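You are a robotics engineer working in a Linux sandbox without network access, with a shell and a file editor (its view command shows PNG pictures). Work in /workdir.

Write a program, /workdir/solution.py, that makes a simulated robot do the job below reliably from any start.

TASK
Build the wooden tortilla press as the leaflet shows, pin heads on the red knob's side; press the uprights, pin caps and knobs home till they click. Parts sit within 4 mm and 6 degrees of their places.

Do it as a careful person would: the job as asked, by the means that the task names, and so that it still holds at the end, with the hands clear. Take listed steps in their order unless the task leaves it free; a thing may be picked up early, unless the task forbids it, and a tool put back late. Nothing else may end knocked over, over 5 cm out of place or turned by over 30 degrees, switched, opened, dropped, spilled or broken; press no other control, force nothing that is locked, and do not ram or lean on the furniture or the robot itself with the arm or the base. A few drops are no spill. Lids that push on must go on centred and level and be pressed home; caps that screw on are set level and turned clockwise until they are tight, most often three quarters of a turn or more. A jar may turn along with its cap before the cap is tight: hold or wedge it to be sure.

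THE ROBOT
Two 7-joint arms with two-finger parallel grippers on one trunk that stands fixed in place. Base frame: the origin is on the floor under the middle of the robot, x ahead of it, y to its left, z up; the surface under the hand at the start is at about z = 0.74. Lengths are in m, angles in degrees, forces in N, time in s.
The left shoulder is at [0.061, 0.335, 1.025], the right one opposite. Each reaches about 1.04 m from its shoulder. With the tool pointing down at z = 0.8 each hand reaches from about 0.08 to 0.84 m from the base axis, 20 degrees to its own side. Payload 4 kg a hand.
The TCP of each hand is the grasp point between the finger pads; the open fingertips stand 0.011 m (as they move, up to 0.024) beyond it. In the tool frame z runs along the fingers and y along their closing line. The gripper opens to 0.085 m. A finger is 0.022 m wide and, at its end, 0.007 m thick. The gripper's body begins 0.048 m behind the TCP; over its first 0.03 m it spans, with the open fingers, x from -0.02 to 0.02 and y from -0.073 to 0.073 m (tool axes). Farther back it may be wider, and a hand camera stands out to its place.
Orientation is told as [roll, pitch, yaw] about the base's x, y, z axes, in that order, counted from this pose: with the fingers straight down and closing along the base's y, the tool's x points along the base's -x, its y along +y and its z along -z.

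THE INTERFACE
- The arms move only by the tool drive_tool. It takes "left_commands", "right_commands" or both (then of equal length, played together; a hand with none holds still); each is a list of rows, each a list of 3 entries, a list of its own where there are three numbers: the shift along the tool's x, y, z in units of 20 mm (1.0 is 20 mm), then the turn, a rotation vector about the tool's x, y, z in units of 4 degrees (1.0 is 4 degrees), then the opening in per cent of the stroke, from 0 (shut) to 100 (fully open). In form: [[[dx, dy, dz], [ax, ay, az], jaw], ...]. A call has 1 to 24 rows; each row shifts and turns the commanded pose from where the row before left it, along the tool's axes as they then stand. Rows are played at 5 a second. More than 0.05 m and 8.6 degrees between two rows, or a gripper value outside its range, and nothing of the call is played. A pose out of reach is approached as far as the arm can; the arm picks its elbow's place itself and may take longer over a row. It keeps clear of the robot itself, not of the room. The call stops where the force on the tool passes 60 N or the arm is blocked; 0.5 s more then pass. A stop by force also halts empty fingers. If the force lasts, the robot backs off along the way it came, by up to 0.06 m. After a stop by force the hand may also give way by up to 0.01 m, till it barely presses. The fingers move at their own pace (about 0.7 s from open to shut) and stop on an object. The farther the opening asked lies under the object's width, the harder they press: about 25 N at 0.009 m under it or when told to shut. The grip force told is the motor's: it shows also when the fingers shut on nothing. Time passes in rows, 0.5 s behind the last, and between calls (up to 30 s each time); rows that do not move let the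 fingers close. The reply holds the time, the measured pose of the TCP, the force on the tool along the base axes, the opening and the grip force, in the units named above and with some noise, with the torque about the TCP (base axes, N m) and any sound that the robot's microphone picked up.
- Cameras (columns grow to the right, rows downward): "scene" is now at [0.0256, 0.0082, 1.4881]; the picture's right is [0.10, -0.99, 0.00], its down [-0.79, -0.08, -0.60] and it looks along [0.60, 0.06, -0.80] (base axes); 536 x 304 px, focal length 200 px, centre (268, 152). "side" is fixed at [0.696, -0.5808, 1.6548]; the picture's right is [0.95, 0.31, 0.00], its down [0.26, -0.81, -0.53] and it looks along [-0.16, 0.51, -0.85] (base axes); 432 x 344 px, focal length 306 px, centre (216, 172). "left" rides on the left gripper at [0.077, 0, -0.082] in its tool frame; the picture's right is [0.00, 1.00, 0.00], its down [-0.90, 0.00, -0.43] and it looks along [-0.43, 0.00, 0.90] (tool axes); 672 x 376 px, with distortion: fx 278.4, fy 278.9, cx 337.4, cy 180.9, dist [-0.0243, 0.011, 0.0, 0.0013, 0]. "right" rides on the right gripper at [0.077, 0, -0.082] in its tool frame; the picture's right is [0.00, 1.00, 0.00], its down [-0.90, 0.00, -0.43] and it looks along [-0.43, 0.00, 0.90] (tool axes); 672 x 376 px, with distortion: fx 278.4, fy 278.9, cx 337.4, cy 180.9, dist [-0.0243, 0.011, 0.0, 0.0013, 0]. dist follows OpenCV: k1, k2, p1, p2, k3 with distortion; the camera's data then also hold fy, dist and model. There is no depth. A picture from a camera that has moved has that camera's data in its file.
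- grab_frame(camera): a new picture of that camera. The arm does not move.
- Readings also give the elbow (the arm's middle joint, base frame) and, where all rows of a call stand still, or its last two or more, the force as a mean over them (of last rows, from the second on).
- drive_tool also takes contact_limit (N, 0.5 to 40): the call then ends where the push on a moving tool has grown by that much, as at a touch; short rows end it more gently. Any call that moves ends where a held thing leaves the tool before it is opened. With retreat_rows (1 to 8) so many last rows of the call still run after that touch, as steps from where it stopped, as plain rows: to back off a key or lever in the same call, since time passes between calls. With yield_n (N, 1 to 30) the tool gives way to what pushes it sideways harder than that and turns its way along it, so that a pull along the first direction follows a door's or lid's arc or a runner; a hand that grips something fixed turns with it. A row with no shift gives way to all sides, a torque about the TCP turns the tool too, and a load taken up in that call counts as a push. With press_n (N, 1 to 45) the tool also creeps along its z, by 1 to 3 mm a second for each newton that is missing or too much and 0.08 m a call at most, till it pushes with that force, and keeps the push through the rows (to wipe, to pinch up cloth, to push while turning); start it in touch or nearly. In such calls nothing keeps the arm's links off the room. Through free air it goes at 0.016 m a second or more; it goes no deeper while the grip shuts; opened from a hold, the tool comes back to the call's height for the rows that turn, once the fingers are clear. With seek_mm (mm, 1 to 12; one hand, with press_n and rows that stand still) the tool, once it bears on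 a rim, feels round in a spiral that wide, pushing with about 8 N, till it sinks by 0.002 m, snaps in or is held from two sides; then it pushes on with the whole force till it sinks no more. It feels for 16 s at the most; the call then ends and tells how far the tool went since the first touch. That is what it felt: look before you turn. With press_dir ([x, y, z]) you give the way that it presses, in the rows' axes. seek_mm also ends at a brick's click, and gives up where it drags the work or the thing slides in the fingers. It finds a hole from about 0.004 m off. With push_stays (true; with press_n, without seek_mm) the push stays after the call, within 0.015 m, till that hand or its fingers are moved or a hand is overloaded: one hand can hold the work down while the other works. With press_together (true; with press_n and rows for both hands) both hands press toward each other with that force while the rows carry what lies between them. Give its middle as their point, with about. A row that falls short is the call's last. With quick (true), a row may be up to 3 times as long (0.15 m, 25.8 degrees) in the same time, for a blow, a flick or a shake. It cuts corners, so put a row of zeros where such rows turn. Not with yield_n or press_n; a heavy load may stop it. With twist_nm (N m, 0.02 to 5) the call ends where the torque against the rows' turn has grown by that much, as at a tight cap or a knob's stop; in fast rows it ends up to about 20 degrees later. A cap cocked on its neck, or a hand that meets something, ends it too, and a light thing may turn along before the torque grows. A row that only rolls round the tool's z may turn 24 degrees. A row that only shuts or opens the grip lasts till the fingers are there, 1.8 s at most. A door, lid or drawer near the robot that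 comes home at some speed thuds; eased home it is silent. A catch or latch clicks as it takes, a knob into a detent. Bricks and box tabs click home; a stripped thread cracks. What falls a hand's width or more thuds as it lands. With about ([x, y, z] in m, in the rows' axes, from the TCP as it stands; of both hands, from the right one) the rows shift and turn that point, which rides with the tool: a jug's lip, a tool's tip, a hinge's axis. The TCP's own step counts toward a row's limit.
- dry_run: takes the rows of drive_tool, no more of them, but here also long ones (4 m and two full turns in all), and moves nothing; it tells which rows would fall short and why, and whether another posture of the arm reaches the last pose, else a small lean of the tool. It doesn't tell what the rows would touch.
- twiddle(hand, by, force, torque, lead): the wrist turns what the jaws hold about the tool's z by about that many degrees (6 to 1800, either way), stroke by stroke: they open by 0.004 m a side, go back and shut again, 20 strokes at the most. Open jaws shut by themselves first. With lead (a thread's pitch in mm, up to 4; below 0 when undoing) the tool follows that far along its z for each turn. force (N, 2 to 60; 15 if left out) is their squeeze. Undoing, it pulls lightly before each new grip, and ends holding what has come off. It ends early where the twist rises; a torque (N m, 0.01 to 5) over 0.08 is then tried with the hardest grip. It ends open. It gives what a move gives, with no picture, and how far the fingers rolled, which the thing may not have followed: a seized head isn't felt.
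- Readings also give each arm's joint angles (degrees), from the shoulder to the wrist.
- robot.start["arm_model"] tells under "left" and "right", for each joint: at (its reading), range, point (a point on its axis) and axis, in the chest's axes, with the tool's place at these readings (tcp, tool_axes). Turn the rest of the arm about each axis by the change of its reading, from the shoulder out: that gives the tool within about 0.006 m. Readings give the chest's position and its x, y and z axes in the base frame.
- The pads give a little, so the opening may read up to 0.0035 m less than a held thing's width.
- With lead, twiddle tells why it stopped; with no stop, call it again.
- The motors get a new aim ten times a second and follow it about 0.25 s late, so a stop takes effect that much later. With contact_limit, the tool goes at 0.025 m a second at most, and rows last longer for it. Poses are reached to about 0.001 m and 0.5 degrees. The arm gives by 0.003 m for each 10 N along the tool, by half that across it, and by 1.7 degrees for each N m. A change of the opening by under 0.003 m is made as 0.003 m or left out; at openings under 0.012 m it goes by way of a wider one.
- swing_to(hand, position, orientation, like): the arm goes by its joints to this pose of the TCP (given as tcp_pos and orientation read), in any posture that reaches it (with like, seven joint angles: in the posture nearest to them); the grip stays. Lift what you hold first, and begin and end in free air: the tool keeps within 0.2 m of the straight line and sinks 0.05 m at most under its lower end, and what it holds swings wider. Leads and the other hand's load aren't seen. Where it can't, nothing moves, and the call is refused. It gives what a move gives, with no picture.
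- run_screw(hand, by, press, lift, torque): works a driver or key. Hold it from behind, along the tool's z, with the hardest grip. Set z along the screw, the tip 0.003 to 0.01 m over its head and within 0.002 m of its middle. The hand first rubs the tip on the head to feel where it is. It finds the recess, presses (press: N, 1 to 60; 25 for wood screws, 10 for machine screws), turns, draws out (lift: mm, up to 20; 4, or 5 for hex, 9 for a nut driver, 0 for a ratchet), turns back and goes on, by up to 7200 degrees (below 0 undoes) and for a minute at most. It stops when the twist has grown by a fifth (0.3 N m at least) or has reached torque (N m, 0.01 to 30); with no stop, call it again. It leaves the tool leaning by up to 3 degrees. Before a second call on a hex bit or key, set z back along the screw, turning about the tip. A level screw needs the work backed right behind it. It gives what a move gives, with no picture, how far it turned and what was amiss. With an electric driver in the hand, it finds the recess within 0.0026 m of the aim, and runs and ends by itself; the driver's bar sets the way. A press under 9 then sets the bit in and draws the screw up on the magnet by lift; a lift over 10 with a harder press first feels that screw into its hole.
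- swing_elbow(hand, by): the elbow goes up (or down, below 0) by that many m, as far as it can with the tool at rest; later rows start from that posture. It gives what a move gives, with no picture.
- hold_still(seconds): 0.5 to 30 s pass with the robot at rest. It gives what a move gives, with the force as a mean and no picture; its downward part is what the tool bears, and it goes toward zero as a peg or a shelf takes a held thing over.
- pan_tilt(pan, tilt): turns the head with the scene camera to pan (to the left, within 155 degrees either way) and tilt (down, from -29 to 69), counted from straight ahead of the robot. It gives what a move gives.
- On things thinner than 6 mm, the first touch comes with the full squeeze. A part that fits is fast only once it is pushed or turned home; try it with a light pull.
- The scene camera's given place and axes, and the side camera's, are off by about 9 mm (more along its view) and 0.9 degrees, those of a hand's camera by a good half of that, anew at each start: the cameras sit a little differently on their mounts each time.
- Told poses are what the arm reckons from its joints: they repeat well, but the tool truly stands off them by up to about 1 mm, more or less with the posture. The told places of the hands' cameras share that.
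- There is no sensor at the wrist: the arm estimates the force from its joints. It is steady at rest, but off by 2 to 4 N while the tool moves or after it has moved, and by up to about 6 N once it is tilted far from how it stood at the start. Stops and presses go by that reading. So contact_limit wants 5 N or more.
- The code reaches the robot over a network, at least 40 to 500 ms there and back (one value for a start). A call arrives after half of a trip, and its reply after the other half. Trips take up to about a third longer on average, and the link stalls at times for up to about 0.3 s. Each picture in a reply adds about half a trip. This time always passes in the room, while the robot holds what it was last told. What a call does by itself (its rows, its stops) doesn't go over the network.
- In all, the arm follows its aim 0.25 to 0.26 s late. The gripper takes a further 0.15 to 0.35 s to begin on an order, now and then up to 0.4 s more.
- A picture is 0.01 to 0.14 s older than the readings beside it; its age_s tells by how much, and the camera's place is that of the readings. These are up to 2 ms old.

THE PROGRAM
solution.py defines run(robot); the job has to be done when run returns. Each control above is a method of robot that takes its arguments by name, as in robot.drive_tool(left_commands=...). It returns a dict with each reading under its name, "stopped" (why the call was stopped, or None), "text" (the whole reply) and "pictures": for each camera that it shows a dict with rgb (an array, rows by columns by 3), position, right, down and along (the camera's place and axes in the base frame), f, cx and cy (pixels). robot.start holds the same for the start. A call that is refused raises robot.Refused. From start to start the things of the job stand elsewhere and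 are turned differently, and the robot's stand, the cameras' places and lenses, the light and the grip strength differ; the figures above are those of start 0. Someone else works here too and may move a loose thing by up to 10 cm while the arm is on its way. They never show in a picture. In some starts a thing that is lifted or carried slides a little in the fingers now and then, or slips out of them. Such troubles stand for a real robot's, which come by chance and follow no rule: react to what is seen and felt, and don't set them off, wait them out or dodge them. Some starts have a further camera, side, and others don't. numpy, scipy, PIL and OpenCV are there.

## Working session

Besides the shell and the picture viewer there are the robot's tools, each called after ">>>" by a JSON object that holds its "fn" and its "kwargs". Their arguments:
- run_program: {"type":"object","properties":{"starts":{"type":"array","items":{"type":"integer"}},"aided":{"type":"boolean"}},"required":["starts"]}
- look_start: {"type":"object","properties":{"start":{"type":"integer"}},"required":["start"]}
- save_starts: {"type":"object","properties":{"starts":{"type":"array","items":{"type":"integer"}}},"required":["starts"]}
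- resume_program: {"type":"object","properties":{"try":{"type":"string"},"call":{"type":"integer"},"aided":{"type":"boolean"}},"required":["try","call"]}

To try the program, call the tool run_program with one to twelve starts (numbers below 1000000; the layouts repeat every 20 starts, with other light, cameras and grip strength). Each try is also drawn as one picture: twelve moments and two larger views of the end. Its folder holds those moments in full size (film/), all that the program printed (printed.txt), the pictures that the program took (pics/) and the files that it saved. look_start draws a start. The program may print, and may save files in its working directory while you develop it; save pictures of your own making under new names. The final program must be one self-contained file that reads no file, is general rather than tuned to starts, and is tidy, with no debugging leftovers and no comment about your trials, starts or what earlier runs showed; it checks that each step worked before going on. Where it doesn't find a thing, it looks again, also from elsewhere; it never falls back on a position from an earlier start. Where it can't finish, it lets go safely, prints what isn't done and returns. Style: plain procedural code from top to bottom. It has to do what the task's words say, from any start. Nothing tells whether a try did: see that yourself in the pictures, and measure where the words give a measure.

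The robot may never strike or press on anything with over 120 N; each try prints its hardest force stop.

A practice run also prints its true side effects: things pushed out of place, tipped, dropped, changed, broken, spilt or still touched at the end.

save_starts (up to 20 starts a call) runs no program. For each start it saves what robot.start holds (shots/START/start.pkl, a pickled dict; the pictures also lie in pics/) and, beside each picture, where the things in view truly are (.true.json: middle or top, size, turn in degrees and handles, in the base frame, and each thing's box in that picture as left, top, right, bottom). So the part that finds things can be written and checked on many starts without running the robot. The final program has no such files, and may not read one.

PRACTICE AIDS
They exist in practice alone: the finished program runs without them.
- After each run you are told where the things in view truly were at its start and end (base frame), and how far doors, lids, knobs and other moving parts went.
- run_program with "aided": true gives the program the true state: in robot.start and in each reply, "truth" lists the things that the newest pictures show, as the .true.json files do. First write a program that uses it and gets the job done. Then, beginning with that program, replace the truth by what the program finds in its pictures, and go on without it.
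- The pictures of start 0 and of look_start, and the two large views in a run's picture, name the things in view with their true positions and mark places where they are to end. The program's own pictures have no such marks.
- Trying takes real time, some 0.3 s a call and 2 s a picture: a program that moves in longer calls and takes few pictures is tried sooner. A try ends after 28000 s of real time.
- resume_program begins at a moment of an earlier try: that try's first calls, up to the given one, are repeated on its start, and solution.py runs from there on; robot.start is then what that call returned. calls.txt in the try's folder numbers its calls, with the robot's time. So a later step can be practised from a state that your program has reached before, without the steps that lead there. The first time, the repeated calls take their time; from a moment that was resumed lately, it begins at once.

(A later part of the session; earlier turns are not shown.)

```bash
cd /workdir && cat p5_b_see.py dbg.py main.py
```

```text
# ---------------------------------------------------------------- keeping track of things

SURVEY = {"left": ((0.55, 0.40), (0.64, 0.14), (0.45, 0.22)), "right": ((0.46, -0.08), (0.66, -0.14), (0.54, -0.36))}
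OVERHEAD = frame(np.array([[0, -1, 0], [-1, 0, 0], [0, 0, -1.0]]).T)
WHOLE_TABLE = np.array([SEARCH_CORNER, SEARCH_CORNER + SEARCH_SIZE])
SMALL_PARTS = (["cheek 1", "cheek 2", "post 1", "post 2"], ["long pin", "short pin"], ["cap 1", "cap 2"],
               ["red knob"], ["green knob"])
SEEN = 0.45     # the least quality of a fit that is believed


def middle_of(name):
    return carry(PARTS[name], shape(name)["middle"])


def steadied(name, pose):
    """The pose of a loose part, set exactly level and on what it lies on, where it nearly is so."""
    up = np.abs(pose[2, :3]).argmax()
    if name in BUILT or name in ("lever", "leaflet") or abs(pose[2, up]) < 0.997 or (kind(name) in ROUND and up != 2):
        return pose
    middle = carry(pose, shape(name)["middle"])
    pose = twisted(pose, np.append(np.zeros(3), np.cross(pose[:3, up] / pose[2, up], EZ)), middle)
    others = {n: p for n, p in PARTS.items() if name not in FLOORED and n != name and middle_of(n)[2] < middle[2]}
    sink = carry(pose, shape(name)["corners"])[:, 2].min() - height_at(heights(others), middle)
    return moved(pose, -sink * EZ) if abs(sink) < 0.004 else pose


def note(name, pose):
    PARTS.update(with_riders(name, pose))
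    if name in BUILT:
        BUILT[name] = inv(PARTS["base"]) @ pose


def confirm(name, views, starts=None, free=None, least=SEEN):
    """Corrects the part's pose from the views; tells whether it is there at all."""
    quality, pose = refit(name, views, world(), starts or [PARTS[name]], free)
    dbg("confirm", name, quality, (np.array(apart(PARTS[name], pose)) * (1000, 1)).round(1))
    if quality > least:
        note(name, pose if free is not None else steadied(name, pose))
    return quality > least


def stand_back(hand):
    """Parks an empty hand; a full one waits where it took its load."""
    if hand in HELD:
        go(hand, [NOW[hand + " lifted"]])
    else:
        park(hand)


def survey(offset):
    """Pictures of the whole table from above."""
    views = []
    for hand in [hand for hand in HANDS if hand not in HELD]:
        stand_back(OTHER[hand])
        set_jaws(hand, STROKE)
        for x, y in SURVEY[hand] + SURVEY[OTHER[hand]] * (OTHER[hand] in HELD):
            if go(hand, [shift(x + offset, y - offset, TABLE["z"] + 0.41) @ OVERHEAD @ inv(MOUNT[hand])]):
                views.append(snap(hand))
    return views


def collect(names, views, zone, least, **options):
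    """Finds as many of the named parts as the views show well enough."""
    names = [name for name in names if name not in world()]
    while names:
        quality, name, pose = search(names, views, world(), zone, **options)
        if quality < least:
            break
        dbg("found", name, quality)
        note(name, steadied(name, pose))
        names.remove(name)
        if name in ("base", "block", "lever"):
            confirm(name, views, look_alikes(name, pose), least=least)


def work_zone():
    """The table without the end where other people's things lie."""
    zone = WHOLE_TABLE.copy()
    if "board" in PARTS:
        zone[1, 1] = PARTS["board"][1, 3] + 0.22
    return zone


def find_large(views):
    for name in ("base", "block"):
        collect([name], views, WHOLE_TABLE, 0.15, reaches=(10, 8, 6, 4, 3, 2), count=2)
    need("base" in PARTS, "the base isn't found")


def find_rest(views):
    collect(["leaflet"], views, PARTS["base"][:2, 3] + np.array([(0.2, -0.25), (0.5, 0.25)]), 0.5, count=1)
    for name in ("board", "plate", "lever"):
        collect([name], views, work_zone(), 0.25, count=3)
    for names in SMALL_PARTS:
        collect(names, views, work_zone(), 0.35)


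def calibrate(views):
    """Corrects the cameras' seats on the hands together with the poses of the base and the block."""
    names = [name for name in ("base", "block") if name in PARTS]
    for reaches in [(10, 8, 6, 5, 4, 3)] * 2 + [(3, 2, 2, 1.5, 1.5, 1.5)]:
        groups = [([name], freedom((0.004, 0.004, 0), (0, 0, 1))) for name in names]
        PARTS.update(fit(views, PARTS, groups, reaches, freedom((0.004,) * 3, (0.6,) * 3))[0])


def get_bearings(offset):
    """Surveys the table, calibrates both cameras on the base and finds every part."""
    views = survey(offset)
    PARTS.clear()
    find_table(views)
    find_large(views)
    calibrate(views)
    find_rest(views)
    near = []
    for hand in HANDS[::-1]:
        park(OTHER[hand])
        side = ARM[hand]["side"]
        for x, y in ((0.8, 0), (0.1, -0.8 * side), (-0.3, 0.2 * side), (0.4, 0.6 * side)):
            near += filter(None, [look(hand, middle_of("base"), 0.25, unit(np.array([x, y, -1.0])))])
    calibrate(views + near)
    for name in [name for name in PARTS if name not in ("base", "block")]:
        del PARTS[name]
    for name in list(PARTS):
        confirm(name, views + near, look_alikes(name, PARTS[name]))
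    find_rest(views)
    need(all(refit("base", [view], PARTS, [PARTS["base"]], freedom((0.001,) * 3, (0, 0, 0.3)))[0] > SEEN for view in near),
         "the base isn't where it was")


def take_stock(offset):
    """Looks over the whole table again, and searches for all that isn't where it was."""
    views = survey(offset)
    if "base" in PARTS and not confirm("base", views, least=0.6):
        for name in with_riders("base", PARTS["base"]):
            del PARTS[name]
    for name in [name for name in PARTS if name not in ("base", "leaflet") and name not in BUILT]:
        if not confirm(name, views, least=0.55):
            del PARTS[name]
    find_large(views)
    for name in list(BUILT):
        if refit(name, views, world(), [PARTS[name]], freedom((0.001,) * 3, (1,) * 3))[0] < 0.3:
            del PARTS[name], BUILT[name]
    find_rest(views)


import pickle as _pk, time as _time
_snap0, _act0 = snap, act
_LOGF = open("log.txt", "a")
np.set_printoptions(precision=4, suppress=True, linewidth=200)
_LOG = {"n": 0, "calls": 0, "tag": ""}
def dbg(*a):
    print("[%d %.0fs]" % (_LOG["calls"], NOW.get("clock", 0)), *[np.round(x, 4) if isinstance(x, (np.ndarray, float)) else x for x in a], file=_LOGF, flush=True)
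def act(control, **arguments):
    _LOG["calls"] += 1
    try:
        r = _act0(control, **arguments)
    except Exception as e:
        dbg("REFUSED", control, str(e)[:200]); raise
    extra = [l for l in r["text"].split("\n") if not l.startswith(("left_", "right_", "clock", "chest", "head pan", "stops so far", "left joints", "right joints", "truth"))]
    if control != "grab_frame" and (extra or control == "swing_to"): dbg("  ", control, {k: v for k, v in arguments.items() if "commands" not in k and k not in ("like", "position", "orientation", "press_dir")}, extra)
    return r
_dry0 = passes_dry_run
def passes_dry_run(hand, path):
    _LOG["calls"] += 1
    ok = _dry0(hand, path)
    if not ok: dbg("dry run failed", hand, path[-1][:3, 3])
    return ok
def snap(hand):
    v = _snap0(hand)
    pic = dict(NOW["pictures"][hand]); pic["rgb"] = cv2.imencode(".png", np.asarray(pic["rgb"]))[1]
    _pk.dump(dict(pic=pic, hand=hand, r={k: x for k, x in NOW.items() if k not in ("pictures", "robot", "text", "arm_model")}, parts=dict(PARTS), held=dict(HELD), built=dict(BUILT), mount=dict(MOUNT), table=dict(TABLE), call=_LOG["calls"]),
             open("v%03d_%s%s.pkl" % (_LOG["n"], hand, _LOG["tag"]), "wb"))
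    v["id"] = _LOG["n"]; _LOG["n"] += 1
    return v
_NAMES={'tortilla press base':'base','press plate':'plate','press lever':'lever','hinge cheek':'cheek','lever post':'post','long pin':'long pin','short pin':'short pin','pin cap':'cap','small red knob':'red knob','large green knob':'green knob','socket block':'block','parts board':'board','leaflet':'leaflet'}
def truth_poses(things):
    P={}
    for t in things:
        if t['name'] not in _NAMES: continue
        k=_NAMES[t['name']]; n=k
        if k in('cheek','post','cap'): n=k+(' 2' if k+' 1' in P else ' 1')
        R=turn(EZ,t['yaw'])
        if k in('cheek','post') and t['tilt']>45: R=R@turn(EY,90)
        P[n]=frame(at=t['centre'])@R@frame(at=-MODELS[k]['middle'])
    return P

def truth_err(tag=""):
    if "truth" not in NOW: return
    out=[]
    for t in NOW["truth"]:
        k=_NAMES.get(t["name"])
        W=world(); c=[(np.linalg.norm(carry(W[n],shape(n)["middle"])-t["centre"]),n) for n in W if kind(n)==k]
        if c:
            n=min(c)[1]; out.append("%s %s"%(n,((carry(W[n],shape(n)["middle"])-t["centre"])*1000).round(1)))
    dbg("est-truth",tag,"; ".join(out))
def F(h): return np.round(NOW[h+"_force"],1)
def lean_of(p): return round(float(np.degrees(np.arccos(np.clip(-p[2,2],-1,1)))))
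def grip_change(here,grip,pose):
    a=inv(here)@pose; d=a@inv(grip)
    return ((d[:3,3])*1000).round(1), np.degrees(rotvec(d[:3,:3])).round(1)
def truth_of(n):
    if n is None or "truth" not in NOW: return ""
    W=world(); m=carry(W[n],shape(n)["middle"])
    c=[t for t in NOW["truth"] if _NAMES.get(t["name"])==kind(n)]
    if not c: return n+" unseen"
    t=min(c,key=lambda t:np.linalg.norm(m-t["centre"]))
    return "%s err %s tilt %d/%d"%(n,((m-t["centre"])*1000).round(1),np.degrees(np.arccos(np.clip(W[n][2,2],-1,1))),t["tilt"])
def checkpoint(tag,**more):
    _pk.dump(dict(HOME=HOME,PARTS=PARTS,HELD=HELD,BUILT=BUILT,TABLE=TABLE,MOUNT=MOUNT,GREEN=GREEN,ARM=ARM,NOW={k:v for k,v in NOW.items() if k.endswith((" jaw"," width"," lifted"))},calls=_LOG["calls"],n=_LOG["n"],more=more),open("ck%04d.pkl"%_LOG["calls"],"wb")); dbg("CHECKPOINT",tag)
def restore(robot):
    import base64; d=_pk.loads(base64.b64decode(_CK))
    NOW.update(robot.start,robot=robot)
    for k in "HOME PARTS HELD BUILT TABLE MOUNT GREEN ARM NOW".split(): globals()[k].update(d[k])
    _LOG["calls"]=d["calls"]; _LOG["n"]=d["n"]; return d["more"]
def rel(job,hand,name=None):
    p=inv(goal_of(job))@world()[name or HELD[hand][0]]
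    return "%s %s"%((p[:3,3]*1000).round(1),np.degrees(rotvec(p[:3,:3])).round(1) if kind(name or HELD[hand][0]) in("plate","lever") else np.degrees(p[:2,2]).round(1))

def run(robot):
    NOW.update(robot.start,robot=robot); load_arms(robot.start)
    get_bearings(0)
    assemble(leaflet_steps())
```

```bash
cd /workdir && cat p5_c_task.py
```

```text
# ---------------------------------------------------------------- taking, laying down and sliding

HOME = {}       # the parts that are fully in their places, and the number of the step of each
ON_TABLE = freedom((0.003, 0.003, 0.0003), (0, 0, 4))
ON_BASE = freedom((0.003, 0.003, 0.0007), (0, 0, 1.5))


def actual_grasp(hand):
    return {"pose": inv(HELD[hand][1]), "width": NOW[hand + " width"], "price": 0.0}


def holds_on(hand):
    return abs(gap(hand) - NOW[hand + " width"] + 0.001) < 0.005


def check_grip(hand, view):
    """Finds out from the picture how the part sits in the fingers now; tells whether it is seen there."""
    (name, grip), here = HELD[hand], view["tools"][hand]
    need(holds_on(hand), f"the {name} has slipped out of the fingers")
    quality, pose = refit(name, [view], world(), [here @ grip], freedom((0.001, 0.0003, 0.001), (0.3, 1, 0.3), here[:3, :3]))
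    dbg("grip", name, quality, *grip_change(here, grip, pose))
    if quality < 0.6:
        starts = [here @ shift(x, 0, z) @ turn(EY, angle) @ grip
                  for x, z in [(0, 0)] + list(circle(0.006, 6)) for angle in (-12, 0, 12)]
        quality, pose = max((quality + 0.05, pose), refit(name, [view], world(), starts, freedom((0.003, 0.0003, 0.003), (1, 6, 1), here[:3, :3])),
                            key=lambda f: f[0])
        dbg("grip again", name, quality, *grip_change(here, grip, pose))
    if quality > 0.35:
        HELD[hand] = name, inv(here) @ pose
    return quality > 0.35


def sight(hand, name=None, free=ON_TABLE):
    """Takes a picture, and corrects from it the poses of what the hand holds and of the named part."""
    view = snap(hand)
    need(hand not in HELD or check_grip(hand, view), "the part isn't seen in the fingers")
    need(name is None or confirm(name, [view], free=free, least=0.6 if name == "base" else SEEN), f"the {name} isn't where it was")
    dbg("sight", view["id"], truth_of(name), truth_of(HELD.get(hand, [None])[0]))
    return view


def feel(hand, goal, limit=7):
    """Moves gently to the goal or to the first touch; tells how far short it stopped."""
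    slide(hand, goal, 0.005, contact_limit=limit)
    return apart(tool(hand), goal)[0]


def rise(hand, by=HOVER):
    slide(hand, within_reach(hand, moved(tool(hand), by * EZ), 0.73), 0.02)


def close_on(choice, onward=()):
    """Brings the hand down around the part and shuts it; returns the tool's pose in the part's frame."""
    name, hand = choice["name"], choice["hand"]
    dbg("take", name, hand, "cost", choice["cost"], "lean", lean_of(choice["grasp"]["pose"]), lean_of(choice["tool"]), "open", choice["opening"], choice.get("layover") is not None)
    offset = inv(PARTS[name]) @ choice["tool"]
    park(OTHER[hand])
    need(go(hand, [moved(choice["tool"], HOVER * EZ), choice["tool"], *onward]), f"the {hand} arm can't get to the {name}")
    set_jaws(hand, choice["opening"])
    sight(hand, name)
    goal = PARTS[name] @ offset
    settle(hand, moved(goal, 0.035 * EZ))
    need(feel(hand, goal) < 0.0025, f"the fingers met something beside the {name}")
    settle(hand, goal)
    set_jaws(hand, 0)
    NOW[hand + " width"] = choice["grasp"]["width"]
    dbg("shut", gap(hand), NOW[hand + "_gripper_force"], F(hand))
    need(holds_on(hand), f"the fingers missed the {name}")
    return offset


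def take(choice):
    name, hand = choice["name"], choice["hand"]
    HELD[hand] = name, inv(close_on(choice))
    del PARTS[name]
    rise(hand)
    NOW[hand + " lifted"] = tool(hand)
    sight(hand)


def release(hand, opening):
    """Opens the fingers and takes them up and away; returns the part's name."""
    name, grip = HELD.pop(hand)
    note(name, tool(hand) @ grip)
    set_jaws(hand, opening)
    rise(hand)
    return name


def lay_down(hand, poses):
    """Lays the held part down in the first of the poses that the hand can manage."""
    name, maps = HELD[hand][0], ground()
    for pose in poses:
        (cost,), ((goal,),), (opening,) = at_rest(hand, name, [actual_grasp(hand)], pose, RELEASE_ROOM, maps)
        resting = goal @ HELD[hand][1]
        if np.isfinite(cost) and go(hand, [moved(goal, 0.025 * EZ), goal], maps):
            check_grip(hand, snap(hand))
            feel(hand, moved(resting @ inv(HELD[hand][1]), -0.0005 * EZ), 5)
            release(hand, opening)
            note(name, resting)
            sight(hand, name)
            return
    need(False, f"there is no place to lay the {name} down")


def push_direction(hand, direction):
    return list(tool(hand)[:3, :3].T @ direction)


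def reach_for(name, face, most, by=(0, 0, 0)):
    """Takes the shut fingertips of a free hand over a face of the part; returns the hand and its pose on the face, in the part's frame."""
    maps = ground()
    options = [(cost, hand, pose) for hand in HANDS if hand not in HELD for pose, cost in zip(*pokes(hand, face, maps, most, by))]
    for _, hand, pose in sorted(options, key=lambda o: o[0])[:24:2]:
        if not HELD:
            park(OTHER[hand])
        near = moved(pose, 0.015 * face[:3, 2])
        if go(hand, [moved(near, 0.03 * EZ), near, moved(pose, by)], maps):
            set_jaws(hand, 0)
            dbg("poke", name, hand, lean_of(pose), _)
            return hand, inv(PARTS[name]) @ pose
    need(False, f"no hand can get to the {name}")


def top_of(name):
    return frame(at=np.append(middle_of(name)[:2], carry(PARTS[name], shape(name)["corners"])[:, 2].max()))


def touch_top(name, most, by=(0, 0, 0)):
    """Sets the shut fingertips of a hand on top of the part; returns the hand."""
    hand, offset = reach_for(name, top_of(name), most, by)
    sight(hand, name)
    slide(hand, moved(PARTS[name] @ offset, 0.01 * EZ))
    need(feel(hand, moved(PARTS[name] @ offset, -0.005 * EZ), 5) < 0.01, f"the fingers met something above the {name}")
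    return hand


def follow_up(hand, name, by):
    """Lifts the hand from a part that it slid, and looks where the part is now."""
    rise(hand, 0.07)
    set_jaws(hand, STROKE)
    note(name, moved(PARTS[name], by))
    starts = [moved(PARTS[name], -share * by) for share in (0, 0.1, 0.2, 0.35)]
    need(confirm(name, [snap(hand)], starts, ON_TABLE, 0.6), f"the {name} didn't slide as it should")


def drag(name, by):
    """Slides a light part over the table, with the shut fingertips pressed on its top."""
    dbg("drag", name, by)
    hand = touch_top(name, 45, by)
    press = {"press_n": 8, "press_dir": push_direction(hand, -EZ)}
    drive(hand, [], rest=3, **press)
    slide(hand, moved(tool(hand), by), 0.005, **press)
    follow_up(hand, name, by)


def draw_base_near():
    """If the base's far end is hard to reach, pulls the base nearer by a pair of its mortises or by an upright."""
    far = carry(PARTS["base"], shape("base")["corners"])[:, 0].max()
    ways = [np.array([-x, y, 0]) for x in np.arange(far - 0.69, 0.025, -0.015) for y in (0, 0.012, -0.012, 0.03, -0.03)]
    ways = clear_slides("base", ways) if far > 0.735 and not HELD else []
    choices = []
    for name in ["base"] + [name for name in HOME if kind(name) in ("cheek", "post")] if ways else ():
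        grasps, maps = GRASPS[kind(name)], ground([name])
        for hand in HANDS:
            costs, stops, openings = at_rest(hand, name, grasps, PARTS[name], ((0.0018, 0),) if name == "base" else PICK_ROOM, maps)
            k = costs.argmin()
            choices.append({"cost": costs[k], "name": name, "hand": hand, "grasp": grasps[k], "tool": stops[k, 0], "opening": openings[k]})
    choice = min(choices, key=lambda c: c["cost"], default={"cost": np.inf})
    if np.isfinite(choice["cost"]):
        hand = choice["hand"]
        close_on(choice, [moved(choice["tool"], ways[0])])
        start = tool(hand)
        slide(hand, moved(start, ways[0]), 0.005, contact_limit=30)
        by = (tool(hand) - start)[:3, 3] * (1, 1, 0)
        dbg("pulled", ways[0], by, F(hand))
        set_jaws(hand, choice["opening"])
        follow_up(hand, "base", by)


def fetch(part, goal, extra):
    """Gets a part of this kind into a hand, gripped so that it can go to its goal."""
    for _ in range(5):
        names = [name for name in PARTS if kind(name) == part and name not in BUILT]
        need(names, f"no {part} is found")
        choice = min((plan(name, goal, extra) for name in names), key=lambda o: o["cost"])
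        if choice["cost"] > 3:
            (cost, by), name = min(((best_slide(name), name) for name in names), key=lambda s: s[0][0])
            if cost + 2.5 < choice["cost"]:
                drag(name, by)
                continue
        need(np.isfinite(choice["cost"]), f"no {part} can be grasped")
        take(choice)
        if choice["layover"] is None:
            return
        lay_down(choice["hand"], [choice["layover"]] + layovers(choice["name"], ground()))
    need(False, f"no good grip on a {part} is found")


# ---------------------------------------------------------------- the steps of the leaflet

def step(part, seat, host="base"):
    return {"part": part, "seat": seat, "host": host}


def pair(part, x, y):
    """The steps for two uprights, the farther one first."""
    return [step(part, shift(side * x, y, 0)) for side in sorted((1, -1), key=lambda s: -s * PARTS["base"][0, 0])]


def leaflet_steps():
    return (pair("cheek", CHEEK_X, SLOT_Y)
            + [step("plate", np.eye(4)),
               step("long pin", shift(CHEEK_X + 0.009, SLOT_Y, CHEEK_HOLE) @ turn(EY, 90)),
               step("cap", shift(0, 0, -2 * CHEEK_X - 0.018) @ turn(EY, 180), "long pin"),
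               step("red knob", frame(at=PLATE_PEG), "plate")]
            + pair("post", POST_X, -SLOT_Y)
            + [step("lever", shift(0, -SLOT_Y, POST_HOLE)),
               step("short pin", shift(POST_X + 0.009, -SLOT_Y, POST_HOLE) @ turn(EY, 90)),
               step("cap", shift(0, 0, -2 * POST_X - 0.018) @ turn(EY, 180), "short pin"),
               step("green knob", frame(at=LEVER_PEG), "lever")])


def goal_of(job):
    return PARTS[job["host"]] @ job["seat"]


def line_up(hand, job):
    """Takes the held part to just before its place. Returns a function that gives the tool's pose
    for the part so far short of home, how far short the fingers must stop, and their opening for letting go."""
    name, grasp, maps = HELD[hand][0], actual_grasp(hand), ground()
    (cost,), ((waiting, inmost),), (opening,) = at_goal(hand, name, [grasp], goal_of(job), maps)
    dbg("line up", name, cost, opening)
    need(np.isfinite(cost), f"the {name} can't go to its place in this grip")
    need(go(hand, [moved(waiting, 0.025 * EZ), waiting, inmost], maps), f"the {hand} arm can't get to the place of the {name}")
    spin = inv(goal_of(job)) @ inmost @ HELD[hand][1]
    short, spin = spin[2, 3], frame(spin[:3, :3])

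    def pose(out):
        return goal_of(job) @ shift(0, 0, out) @ spin @ inv(HELD[hand][1])

    for lift in (0.025, 0):
        settle(hand, moved(pose(travel(name) + 0.005), lift * EZ))
        view = sight(hand, "base", ON_BASE)
        if job["host"] != "base":
            confirm(job["host"], [view], free=freedom((0.001, 0.001, 0.0003), (0, 0, 1)))
    settle(hand, pose(travel(name) + 0.003))
    return pose, short, opening


def short_of_home(name, job):
    """How far the part stands out from its place, how far it is off to the side, and by how many degrees it leans."""
    off = inv(goal_of(job)) @ world()[name]
    return off[2, 3], np.linalg.norm(off[:2, 3]), np.degrees(np.arccos(min(off[2, 2], 1)))


def press(hand, direction, force, **options):
    drive(hand, [], rest=8, press_n=force, press_dir=push_direction(hand, direction), **options)


def get_in(hand, job, pose, short):
    """Slides the held part into its place as far as the fingers may go, feeling for the hole where it catches."""
    name, inward = HELD[hand][0], -goal_of(job)[:3, 2]
    for search_too in (False, True, True):
        feel(hand, pose(short - 0.001))
        dbg("felt", rel(job, hand), F(hand))
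        if short_of_home(name, job)[0] < short + 0.004:
            return
        press(hand, inward, 10, **({"seek_mm": 4} if search_too else {}))
        dbg("pressed", rel(job, hand), F(hand))
    if short_of_home(name, job)[0] > short + 0.004:
        slide(hand, moved(tool(hand), -inward * max(0.0, travel(name) + 0.005 - short_of_home(name, job)[0])), 0.01)
        need(False, f"the {name} doesn't go into its place")


def leave(hand, job, opening):
    """Lets go of the part in its place, and looks how it sits there; returns its name."""
    name = release(hand, opening)
    BUILT[name] = inv(PARTS["base"]) @ PARTS[name]
    look_over(hand, name, job)
    return name


def look_over(hand, name, job):
    set_jaws(hand, STROKE)
    off = inv(goal_of(job)) @ PARTS[name]
    placed = shift(0, 0, max(off[2, 3], 0)) @ turn(EZ, np.degrees(np.arctan2(off[1, 0], off[0, 0])))
    note(name, goal_of(job) @ placed)
    view = sight(hand, "base", ON_BASE)
    free = freedom((0.002, 0.002, 0.001), (0.3, 0.3, 1.5), PARTS[name][:3, :3])
    need(confirm(name, [view], [PARTS[name], goal_of(job) @ off], free), f"the {name} isn't in its place")
    dbg("sits", name, rel(job, None, name))


def plug(job, name):
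    """An upright or a knob: set in its place and pressed till it clicks."""
    NOW["clicked"] = False
    if name is None:
        hand, = HELD
        pose, short, opening = line_up(hand, job)
        get_in(hand, job, pose, short)
        press(hand, -EZ, 36)
        dbg("pressed home", rel(job, hand), F(hand))
        name = leave(hand, job, opening)
    if not NOW["clicked"]:
        hand = touch_top(name, 30)
        press(hand, -EZ, 44)
        rise(hand)
        note(name, PARTS[name] @ shift(0, 0, -short_of_home(name, job)[0]))
        look_over(hand, name, job)
    return name


def lay_in(job, name):
    """The plate or the lever: laid between its uprights, with its hole in line with theirs."""
    if name is None:
        hand, = HELD
        pose, short, opening = line_up(hand, job)
        get_in(hand, job, pose, short)
        name = leave(hand, job, opening)
    return name


def pin_head(name):
    return PARTS[name] @ shift(0, 0, PIN_HEAD)


def run_through(job, name):
    """A pin: led through the holes, then pushed up to its head with the shut fingertips."""
    if name is None:
        hand, = HELD
        pose, short, opening = line_up(hand, job)
        checkpoint("pin lined up")
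        get_in(hand, job, pose, short)
        name = leave(hand, job, opening)
    hand, offset = reach_for(name, pin_head(name), 90)
    sight(hand, "base", ON_BASE)
    spin = frame((inv(goal_of(job)) @ PARTS[name])[:3, :3])
    settle(hand, PARTS[name] @ shift(0, 0, 0.006) @ offset)
    feel(hand, goal_of(job) @ shift(0, 0, -0.001) @ spin @ offset, 10)
    note(name, tool(hand) @ inv(offset))
    dbg("pushed", rel(job, None, name), F(hand))
    slide(hand, PARTS[name] @ shift(0, 0, 0.01) @ offset)
    rise(hand)
    look_over(hand, name, job)
    return name


def cap_pin(job, name):
    """A cap: pushed on the pin's end till it clicks, while the other hand backs the pin's head."""
    hand, = HELD
    pose, short, opening = line_up(hand, job)
    backing, offset = reach_for(job["host"], pin_head(job["host"]), 90)
    settle(backing, PARTS[job["host"]] @ shift(0, 0, 0.006) @ offset)
    feel(backing, PARTS[job["host"]] @ offset, 6)
    checkpoint("backed", hand=hand, short=short, opening=opening, spin=inv(goal_of(job)) @ pose(0) @ HELD[hand][1])
    need(False, "stop")


METHODS = {"cheek": plug, "post": plug, "red knob": plug, "green knob": plug, "plate": lay_in, "lever": lay_in,
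           "long pin": run_through, "short pin": run_through, "cap": cap_pin}


def occupant(job):
    """The part that already stands in the step's place, home or not."""
    for name in [name for name in PARTS if kind(name) == job["part"] and name not in HOME]:
        out, aside, lean = short_of_home(name, job)
        if job["part"] in ("plate", "lever"):
            distance, angle = apart(PARTS[name], goal_of(job))
            if distance < 0.003 and angle < 2:
                return name
        elif -0.003 < out < travel(name) - 0.004 and aside < 0.004 and lean < 8:
            return name
    return None


def carry_out(number, job):
    need(job["host"] in PARTS, f"the {job['host']} isn't found")
    draw_base_near()
    name = occupant(job)
    for other in [other for other in BUILT if other not in HOME and other != name]:
        del BUILT[other]
    if name is None and not HELD:
        extra = dict.fromkeys(HANDS, 0.0)
        for hand in HANDS if job["part"] == "cap" else ():
            extra[hand] = min(pokes(OTHER[hand], pin_head(job["host"]), ground())[1], default=np.inf)
        fetch(job["part"], goal_of(job), extra)
    elif name is not None:
        BUILT[name] = inv(PARTS["base"]) @ PARTS[name]
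    name = METHODS[job["part"]](job, name)
    out, aside, lean = short_of_home(name, job)
    need(abs(out) < 0.003 and aside < 0.003 and lean < 4, f"the {name} isn't fully in its place")
    HOME[name] = number


def clear_hands():
    """Lifts both hands from the work; fingers that hold no known part open first."""
    for hand in HANDS:
        if hand in HELD and not holds_on(hand):
            del HELD[hand]
        if tool(hand)[2, 3] < TABLE["z"] + 0.16:
            if hand not in HELD and gap(hand) > 0.004 and NOW[hand + "_gripper_force"] > 5:
                set_jaws(hand, gap(hand) + 0.008)
            rise(hand, 0.03 if hand in HELD else 0.07)


def recover(troubles):
    """Makes ready for a new attempt after so many troubles in a row."""
    clear_hands()
    take_stock(0.03 * (troubles % 3 - 1))
    for name in [name for name in HOME if name not in BUILT]:
        del HOME[name]
    for hand in list(HELD) if troubles % 3 == 0 else ():
        lay_down(hand, layovers(HELD[hand][0], ground()))


def assemble(steps):
    troubles, shaken = 0, False
    while len(HOME) < len(steps) and troubles < 10:
        try:
            if shaken:
                recover(troubles)
            number = min(set(range(len(steps))) - set(HOME.values()))
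            dbg("STEP", number, steps[number]["part"])
            checkpoint("step", steps=steps)
            carry_out(number, steps[number])
            troubles, shaken = 0, False
        except (RuntimeError, NOW["robot"].Refused) as trouble:
            print("Trouble:", trouble)
            dbg("TROUBLE", trouble)
            if str(trouble) == "stop": return
            troubles, shaken = troubles + 1, True
```

```bash
cd /workdir && sed -n 322,375p p4_arm.py; cat dev.py lg.sh par.sh; cat tab.txt | head -60
```

```text
    return hand + " hand would fall short" not in reply


def station(hand, pose):
    """The pose's orientation, high up before the arm's own shoulder, where it can swing freely."""
    return frame(pose[:3, :3], np.array([0.42, 0.30 * ARM[hand]["side"], TABLE["z"] + 0.35]) + 0.17 * pose[:3, 2] * (1, 1, 0))


def swing(hand, work, maps, cloud, to_beat):
    """Changes the arm's posture at its station for one that suits the work, if that costs less than to_beat."""
    there = station(hand, work[0])
    away = flight(hand, tool(hand), station(hand, tool(hand)), False, maps, cloud)
    back = flight(hand, work[0], there, False, maps, cloud)
    if away is None or back is None:
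        return False
    angles, costs = postures(hand, work[-1][None])
    seeds = angles[0][[k for k in np.argsort(costs[0])[:8] if np.isfinite(costs[0, k])]]
    if len(seeds) == 0:
        return False
    starts = follow(hand, seeds, np.array([work[::-1] + back] * len(seeds)))[:, -1]
    prices = [path_cost(hand, start, back[::-1], work) for start in starts]
    if not min(prices) + 0.7 < to_beat:
        return False
    drive(hand, away)
    try:
        act("swing_to", hand=hand, position=list(there[:3, 3]), like=list(np.degrees(starts[np.argmin(prices)])),
            orientation=list(Rotation.from_matrix(there[:3, :3] @ TOOL_DOWN).as_euler("xyz", degrees=True)))
    except NOW["robot"].Refused:
        pass
    return True


def go(hand, poses, maps=None):
    """Takes the tool over everything to the first pose, in a posture that also reaches the others."""
    maps = maps or ground()
    cloud = np.vstack(hand_cloud(gap(hand)) + ((carry(HELD[hand][1], part_cloud(HELD[hand][0])),) if hand in HELD else ()))
    work = chain(list(poses), 0.02)
    for may_swing in (True, False):
        paths = [flight(hand, tool(hand), work[0], long_way, maps, cloud) for long_way in (False, True)]
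        options = sorted(((path_cost(hand, joints(hand), path, work), path) for path in paths if path), key=lambda o: o[0])
        best = options[0][0] if options else np.inf
        if may_swing and best > 0.9 and swing(hand, work, maps, cloud, best):
            continue
        for cost, path in options:
            if np.isfinite(cost) and passes_dry_run(hand, path + work):
                drive(hand, path, rest=1)
                distance, angle = apart(tool(hand), work[0])
                return distance < 0.008 and angle < 3
        if not (may_swing and np.isfinite(best) and swing(hand, work, maps, cloud, np.inf)):
            break
    return False


def park(hand):
import pickle,glob,sys,time
def dbg(*a): pass
for _f in ('p1_geom.py','p2_fit.py','p3_find.py','p4_arm.py')+tuple(sorted(glob.glob('p5_*.py'))): exec(compile(open(_f).read(),_f,'exec'))
np.set_printoptions(precision=4,suppress=True,linewidth=170)
def load(f): return pickle.load(open(f,'rb'))
def tool_of(r,h): return frame(Rotation.from_euler('xyz',r[h+'_orientation'],degrees=True).as_matrix()@TOOL_DOWN,r[h+'_tcp_pos'])
def old_view(f):
    d=load(f); h='left' if '_left' in f else 'right'
    v=make_view(h,d['pic'],{k:tool_of(d['r'],k) for k in HANDS},{k:d['r'][k+'_finger_gap'] for k in HANDS}); v['file']=f; v['pic']=d['pic']; return v
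def overlay(view,poses,names,sc=4,around=None,half=(110,80),hands=False,gamma=0.7,dots=True):
    im=(255*(view['rgb'][:,:,::-1]/255.)**gamma).astype(np.uint8)
    if around is None: c=np.array([336,188]); half=(336,188)
    else: c=np.round(project(view,np.array([around],float))[0][0]).astype(int)
    o=c-half
    M=np.array([[sc,0,-o[0]*sc],[0,sc,-o[1]*sc]],float)
    im=cv2.warpAffine(im,M,(int(2*half[0]*sc),int(2*half[1]*sc)),flags=cv2.INTER_CUBIC)
    for n in names:
        i=visible_edges(view,n,poses)
        if len(i)==0: continue
        px=project(view,carry(poses[n],shape(n)['at'][i]))[0]
        for p in (px-o)*sc: cv2.circle(im,tuple(np.round(p*8).astype(int)),8 if sc>2 else 5,(255,255,0),-1,cv2.LINE_AA,3)
    if hands:
        for pose,b in hand_solids(view):
            px,l=project(view,carry(pose,b['corners']))
            if l[:,2].min()>0.006: cv2.polylines(im,[cv2.convexHull(((px-o)*sc).astype(np.int32))],True,(0,255,255),1)
    return im
def grid(ims,cols,out='pics/a.png'):
    ims=list(ims); H=max(i.shape[0] for i in ims); W=max(i.shape[1] for i in ims)
    ims=[np.pad(i,((0,H-i.shape[0]),(0,W-i.shape[1]),(0,0))) for i in ims]
    while len(ims)%cols: ims.append(ims[0]*0)
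    cv2.imwrite(out,np.vstack([np.hstack(ims[i:i+cols]) for i in range(0,len(ims),cols)]))
NAMES={'tortilla press base':'base','press plate':'plate','press lever':'lever','hinge cheek':'cheek','lever post':'post','long pin':'long pin','short pin':'short pin','pin cap':'cap','small red knob':'red knob','large green knob':'green knob','socket block':'block','parts board':'board','leaflet':'leaflet'}
def truth_poses(things):
    "poses from truth; lying uprights get a guessed roll"
    P={}
    for t in things:
        if t['name'] not in NAMES: continue
        k=NAMES[t['name']]; n=k
        if k in('cheek','post','cap'): n=k+(' 2' if k+' 1' in P else ' 1')
        R=turn(EZ,t['yaw'])
        if k in('cheek','post') and t['tilt']>45: R=R@turn(EY,90)
        P[n]=frame(at=t['centre'])@R@frame(at=-MODELS[k]['middle'])
    return P
def start_truth(s):
    import json; T={}
    for f in glob.glob(f'shots/{s}/pics/*.true.json'):
        for t in json.load(open(f))['things']: T[(t['name'],tuple(t['centre']))]=t
    return [T[k] for k in sorted(T)]
def view_of(f,use_axes=False):
    d=load(f); pic=dict(d['pic']); pic['rgb']=cv2.imdecode(pic['rgb'],1); h=d['hand']
    tools={k:tool_of(d['r'],k) for k in HANDS}
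    if use_axes: tools[h][:3,:3]=Rotation.from_matrix(np.array([pic['right'],pic['down'],pic['along']]).T@CAMERA_AXES.T).as_matrix()
    v=make_view(h,pic,tools,{k:d['r'][k+'_finger_gap'] for k in HANDS}); v['file']=f; v['d']=d; v['pic']=pic; return v
def views_of(run,pat='*',**k): return [view_of(f,**k) for f in sorted(glob.glob(f'runs/{run}*/v[0-9]*{pat}.pkl'))]
def survey_views(s): return [view_of(f,True) for f in sorted(glob.glob('runs/00[78]_start%d/v*.pkl'%s))]
LAB=load('labels.pkl')
def places(B):
    X=turn(EY,90); X2=turn(EY,-90)
    return [('cheek 1',B@shift(-CHEEK_X,SLOT_Y,0)),('cheek 2',B@shift(CHEEK_X,SLOT_Y,0)),('plate',B),('long pin',B@shift(.043,SLOT_Y,.02)@X),('cap 1',B@shift(-.044,SLOT_Y,.02)@X2),('red knob',B@frame(at=PLATE_PEG)),
     ('post 1',B@shift(-POST_X,-SLOT_Y,0)),('post 2',B@shift(POST_X,-SLOT_Y,0)),('lever',B@shift(0,-SLOT_Y,.06)),('short pin',B@shift(.031,-SLOT_Y,.06)@X),('cap 2',B@shift(-.032,-SLOT_Y,.06)@X2),('green knob',B@shift(0,-SLOT_Y,.06)@frame(at=LEVER_PEG))]
def setup(s):
    L,M,T=LAB[s]; F,M=load('found%d.pkl'%s); MOUNT.update(M); GREEN.clear(); find_table(survey_views(s))
    load_arms(load('shots/%d/start.pkl'%s)); PARTS.clear(); PARTS.update(L)
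    if s in (7,10,18): PARTS.update({k:F[k] for k in('post 1','post 2')})
def state_of(v):
    d=v['d']; MOUNT.update(d['mount']); PARTS.clear(); PARTS.update(d['parts']); TABLE.update(d['table']); HELD.clear(); HELD.update(d['held']); BUILT.clear(); BUILT.update(d.get('built',{}))
    return {**PARTS,**{n:v['tools'][h]@g for h,(n,g) in HELD.items()}}
def vw(run,i): return view_of(glob.glob('runs/%s/v%03d_*.pkl'%(run,i))[0],True)
def show(run,ids,sc=1.2,cols=2,around=None,half=(110,80),names=None,out='pics/a.png'):
    ims=[]
    for i in ids:
        v=vw(run,i); W=state_of(v); c=None
        if around: c=carry(W[around],shape(around)['middle']) if isinstance(around,str) else around
        ims.append(overlay(v,W,[n for n in W if n!='leaflet' and (names is None or n in names)],sc=sc,around=c,half=half))
    grid(ims,cols,out)
def view_at(run,call):
    for f in sorted(glob.glob('runs/%s/v*.pkl'%run)):
        if load(f)['call']==call: return view_of(f,True)
def parts_of(name,views,poses,free=None):
    others={n:p for n,p in poses.items() if n not in with_riders(name,poses[name])}; g=with_riders(name,poses[name])
    maps=[evidence(v,shape(name)['colour'],others,carry(poses[name],shape(name)['middle'])[2]+.002) for v in views]
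    fitted,((h,c),)=fit(views,{**others,**g},[(list(g),slack(name,poses[name]) if free is None else free)],(4,3,2,1.5,1.5))
    return 'hits %d/%d cov %.2f'%(h,c,coverage(name,fitted[name],views,maps)),fitted
#!/bin/bash
# lg.sh run [from-call] : condensed log
awk -v f=${2:-0} '{c=substr($1,2)+0; if (c>=f) print}' runs/$1/log.txt | grep -v -E "^\S+ \S+ found|CHECKPOINT" | sed -E 's/\["stopped in row ([0-9]+) \((\w+) hand\): the force on the tool changed by as much as was asked[^"]*"/[touch \1/; s/drive_tool //; s/  +/ /g; s/\[ /[/g' | cut -c1-${3:-220}
#!/bin/bash
# par.sh script a b c ... : splits the arguments over two processes
export OMP_NUM_THREADS=1 OPENBLAS_NUM_THREADS=1 OPENCV_FOR_THREADS_NUM=1
s=$1; shift; A=(); B=(); i=0; for x in "$@"; do if (( i++ % 2 == 0 )); then A+=($x); else B+=($x); fi; done
python3 $s "${A[@]}" > o1.txt 2>&1 & python3 $s "${B[@]}" > o2.txt 2>&1; wait; cat o1.txt o2.txt
START 0 ['scene', 'right', 'left', 'side'] [0.4455, 0.1143, 1.0926] [0.4812, -0.2531, 1.0517] [-0.0001, -0.0001, 1.0247] [5.7, 52.8]
   hinge cheek            [0.674, -0.152, 0.749] [0.018, 0.036, 0.056] 28.0 90 [0.74, 0.758] 
   hinge cheek            [0.722, -0.244, 0.749] [0.018, 0.036, 0.056] -75.0 90 [0.74, 0.758] 
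   large green knob       [0.497, -0.408, 0.786] [0.042, 0.042, 0.036] -78.0 0 [0.768, 0.803] 
   lever post             [0.641, -0.413, 0.798] [0.018, 0.036, 0.096] -78.0 0 [0.75, 0.846] 
   lever post             [0.701, -0.397, 0.749] [0.018, 0.036, 0.096] 95.0 90 [0.74, 0.758] 
   long pin               [0.556, -0.373, 0.802] [0.022, 0.022, 0.113] -78.0 180 [0.746, 0.859] 
   parts board            [0.582, 0.278, 0.743] [0.27, 0.3, 0.006] -87.0 0 [0.74, 0.746] 
   pin cap                [0.532, -0.263, 0.776] [0.022, 0.022, 0.016] -78.0 0 [0.768, 0.784] 
   pin cap                [0.544, -0.318, 0.776] [0.022, 0.022, 0.016] -78.0 0 [0.768, 0.784] 
   press lever            [0.529, 0.141, 0.765] [0.024, 0.262, 0.038] -92.0 0 [0.746, 0.784] 
   press plate            [0.537, 0.31, 0.769] [0.17, 0.21, 0.047] -119.0 0 [0.746, 0.793] [[0.523, 0.317, 0.782]]
   short pin              [0.568, -0.429, 0.79] [0.022, 0.022, 0.089] -78.0 180 [0.746, 0.835] 
   small red knob         [0.475, -0.306, 0.782] [0.028, 0.028, 0.028] -78.0 0 [0.768, 0.795] 
   socket block           [0.555, -0.345, 0.754] [0.23, 0.21, 0.028] -78.0 0 [0.74, 0.768] 
   tortilla press base    [0.629, -0.008, 0.756] [0.18, 0.28, 0.032] -83.0 0 [0.74, 0.772] 
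START 1 ['scene', 'right', 'left', 'side'] [0.4785, 0.257, 0.9976] [0.5023, -0.2075, 1.0159] [-0.0001, 0.0001, 1.0248] [4.9, 50.4]
   hinge cheek            [0.718, -0.056, 0.749] [0.018, 0.036, 0.056] -165.0 90 [0.74, 0.758] 
   hinge cheek            [0.791, -0.179, 0.749] [0.018, 0.036, 0.056] 109.0 90 [0.74, 0.758] 
   large green knob       [0.555, -0.26, 0.786] [0.042, 0.042, 0.036] -90.0 0 [0.768, 0.803] 
   lever post             [0.753, -0.3, 0.749] [0.018, 0.036, 0.096] 94.0 90 [0.74, 0.758] 
   lever post             [0.794, -0.087, 0.749] [0.018, 0.036, 0.096] -90.0 90 [0.74, 0.758] 
   long pin               [0.62, -0.238, 0.802] [0.022, 0.022, 0.113] -90.0 180 [0.746, 0.859] 
   parts board            [0.603, 0.387, 0.743] [0.27, 0.3, 0.006] -88.0 0 [0.74, 0.746] 
   pin cap                [0.62, -0.182, 0.776] [0.022, 0.022, 0.016] -90.0 0 [0.768, 0.784] 
   pin cap                [0.62, -0.125, 0.776] [0.022, 0.022, 0.016] -90.0 0 [0.768, 0.784] 
   press lever            [0.606, 0.282, 0.765] [0.024, 0.262, 0.038] -88.0 0 [0.746, 0.784] 
   press plate            [0.651, 0.424, 0.769] [0.17, 0.21, 0.047] 7.0 0 [0.746, 0.793] [[0.653, 0.409, 0.782]]
   short pin              [0.62, -0.295, 0.79] [0.022, 0.022, 0.089] -90.0 180 [0.746, 0.835] 
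   small red knob         [0.555, -0.155, 0.782] [0.028, 0.028, 0.028] -90.0 0 [0.768, 0.795] 
   socket block           [0.625, -0.21, 0.754] [0.23, 0.21, 0.028] -90.0 0 [0.74, 0.768] 
   tortilla press base    [0.675, 0.103, 0.756] [0.18, 0.28, 0.032] 97.0 0 [0.74, 0.772] 
START 2 ['scene', 'right', 'left', 'side'] [0.539, 0.069, 1.0882] [0.5514, -0.4247, 1.0151] [-0.0, -0.0001, 1.025] [-2.6, 49.6]
   hinge cheek            [0.708, -0.219, 0.749] [0.018, 0.036, 0.056] 130.0 90 [0.74, 0.758] 
   hinge cheek            [0.773, -0.288, 0.749] [0.018, 0.036, 0.056] 143.0 90 [0.74, 0.758] 
   large green knob       [0.555, -0.41, 0.786] [0.042, 0.042, 0.036] -90.0 0 [0.768, 0.803] 
   lever post             [0.752, -0.349, 0.749] [0.018, 0.036, 0.096] -89.0 90 [0.74, 0.758] 
   lever post             [0.778, -0.46, 0.749] [0.018, 0.036, 0.096] 40.0 90 [0.74, 0.758] 
   long pin               [0.62, -0.388, 0.802] [0.022, 0.022, 0.113] -90.0 180 [0.746, 0.859] 
   parts board            [0.604, 0.232, 0.743] [0.27, 0.3, 0.006] -85.0 0 [0.74, 0.746] 
   pin cap                [0.62, -0.332, 0.776] [0.022, 0.022, 0.016] -90.0 0 [0.768, 0.784] 
   pin cap                [0.62, -0.275, 0.776] [0.022, 0.022, 0.016] -90.0 0 [0.768, 0.784] 
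   press lever            [0.636, 0.094, 0.764] [0.024, 0.262, 0.038] -90.0 15 [0.74, 0.788] 
   press plate            [0.601, 0.267, 0.769] [0.17, 0.21, 0.047] -85.0 0 [0.746, 0.793] [[0.586, 0.266, 0.782]]
   short pin              [0.62, -0.445, 0.79] [0.022, 0.022, 0.089] -90.0 180 [0.746, 0.835] 
   small red knob         [0.555, -0.305, 0.782] [0.028, 0.028, 0.028] -90.0 0 [0.768, 0.795] 
   socket block           [0.625, -0.36, 0.754] [0.23, 0.21, 0.028] -90.0 0 [0.74, 0.768] 
   tortilla press base    [0.661, -0.069, 0.756] [0.18, 0.28, 0.032] -94.0 0 [0.74, 0.772] 
START 3 ['scene', 'right', 'left', 'side'] [0.4558, 0.062, 1.0152] [0.53, -0.3266, 0.9963] [0.0001, -0.0, 1.0247] [2.4, 57.0]
   hinge cheek            [0.6, -0.235, 0.749] [0.018, 0.036, 0.056] 103.0 90 [0.74, 0.758] 
   hinge cheek            [0.602, -0.279, 0.768] [0.018, 0.036, 0.056] 60.0 0 [0.74, 0.796] 
   large green knob       [0.396, -0.354, 0.786] [0.042, 0.042, 0.036] -91.0 0 [0.768, 0.803] 
   leaflet                [0.822, -0.054, 0.873] [0.42, 0.193, 0.265] -89.0 0 [0.74, 1.005] 
   lever post             [0.535, -0.39, 0.798] [0.018, 0.036, 0.096] -91.0 0 [0.75, 0.846] 
   lever post             [0.601, -0.334, 0.749] [0.018, 0.036, 0.096] -72.0 90 [0.74, 0.758] 
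   long pin               [0.461, -0.332, 0.802] [0.022, 0.022, 0.113] -91.0 180 [0.746, 0.859] 
   parts board            [0.462, 0.28, 0.743] [0.27, 0.3, 0.006] -84.0 0 [0.74, 0.746] 
   pin cap                [0.461, -0.276, 0.776] [0.022, 0.022, 0.016] -91.0 0 [0.768, 0.784] 
   pin cap                [0.462, -0.219, 0.776] [0.022, 0.022, 0.016] -91.0 0 [0.768, 0.784] 
   press lever            [0.473, 0.176, 0.765] [0.024, 0.262, 0.038] -84.0 0 [0.746, 0.784] 
```

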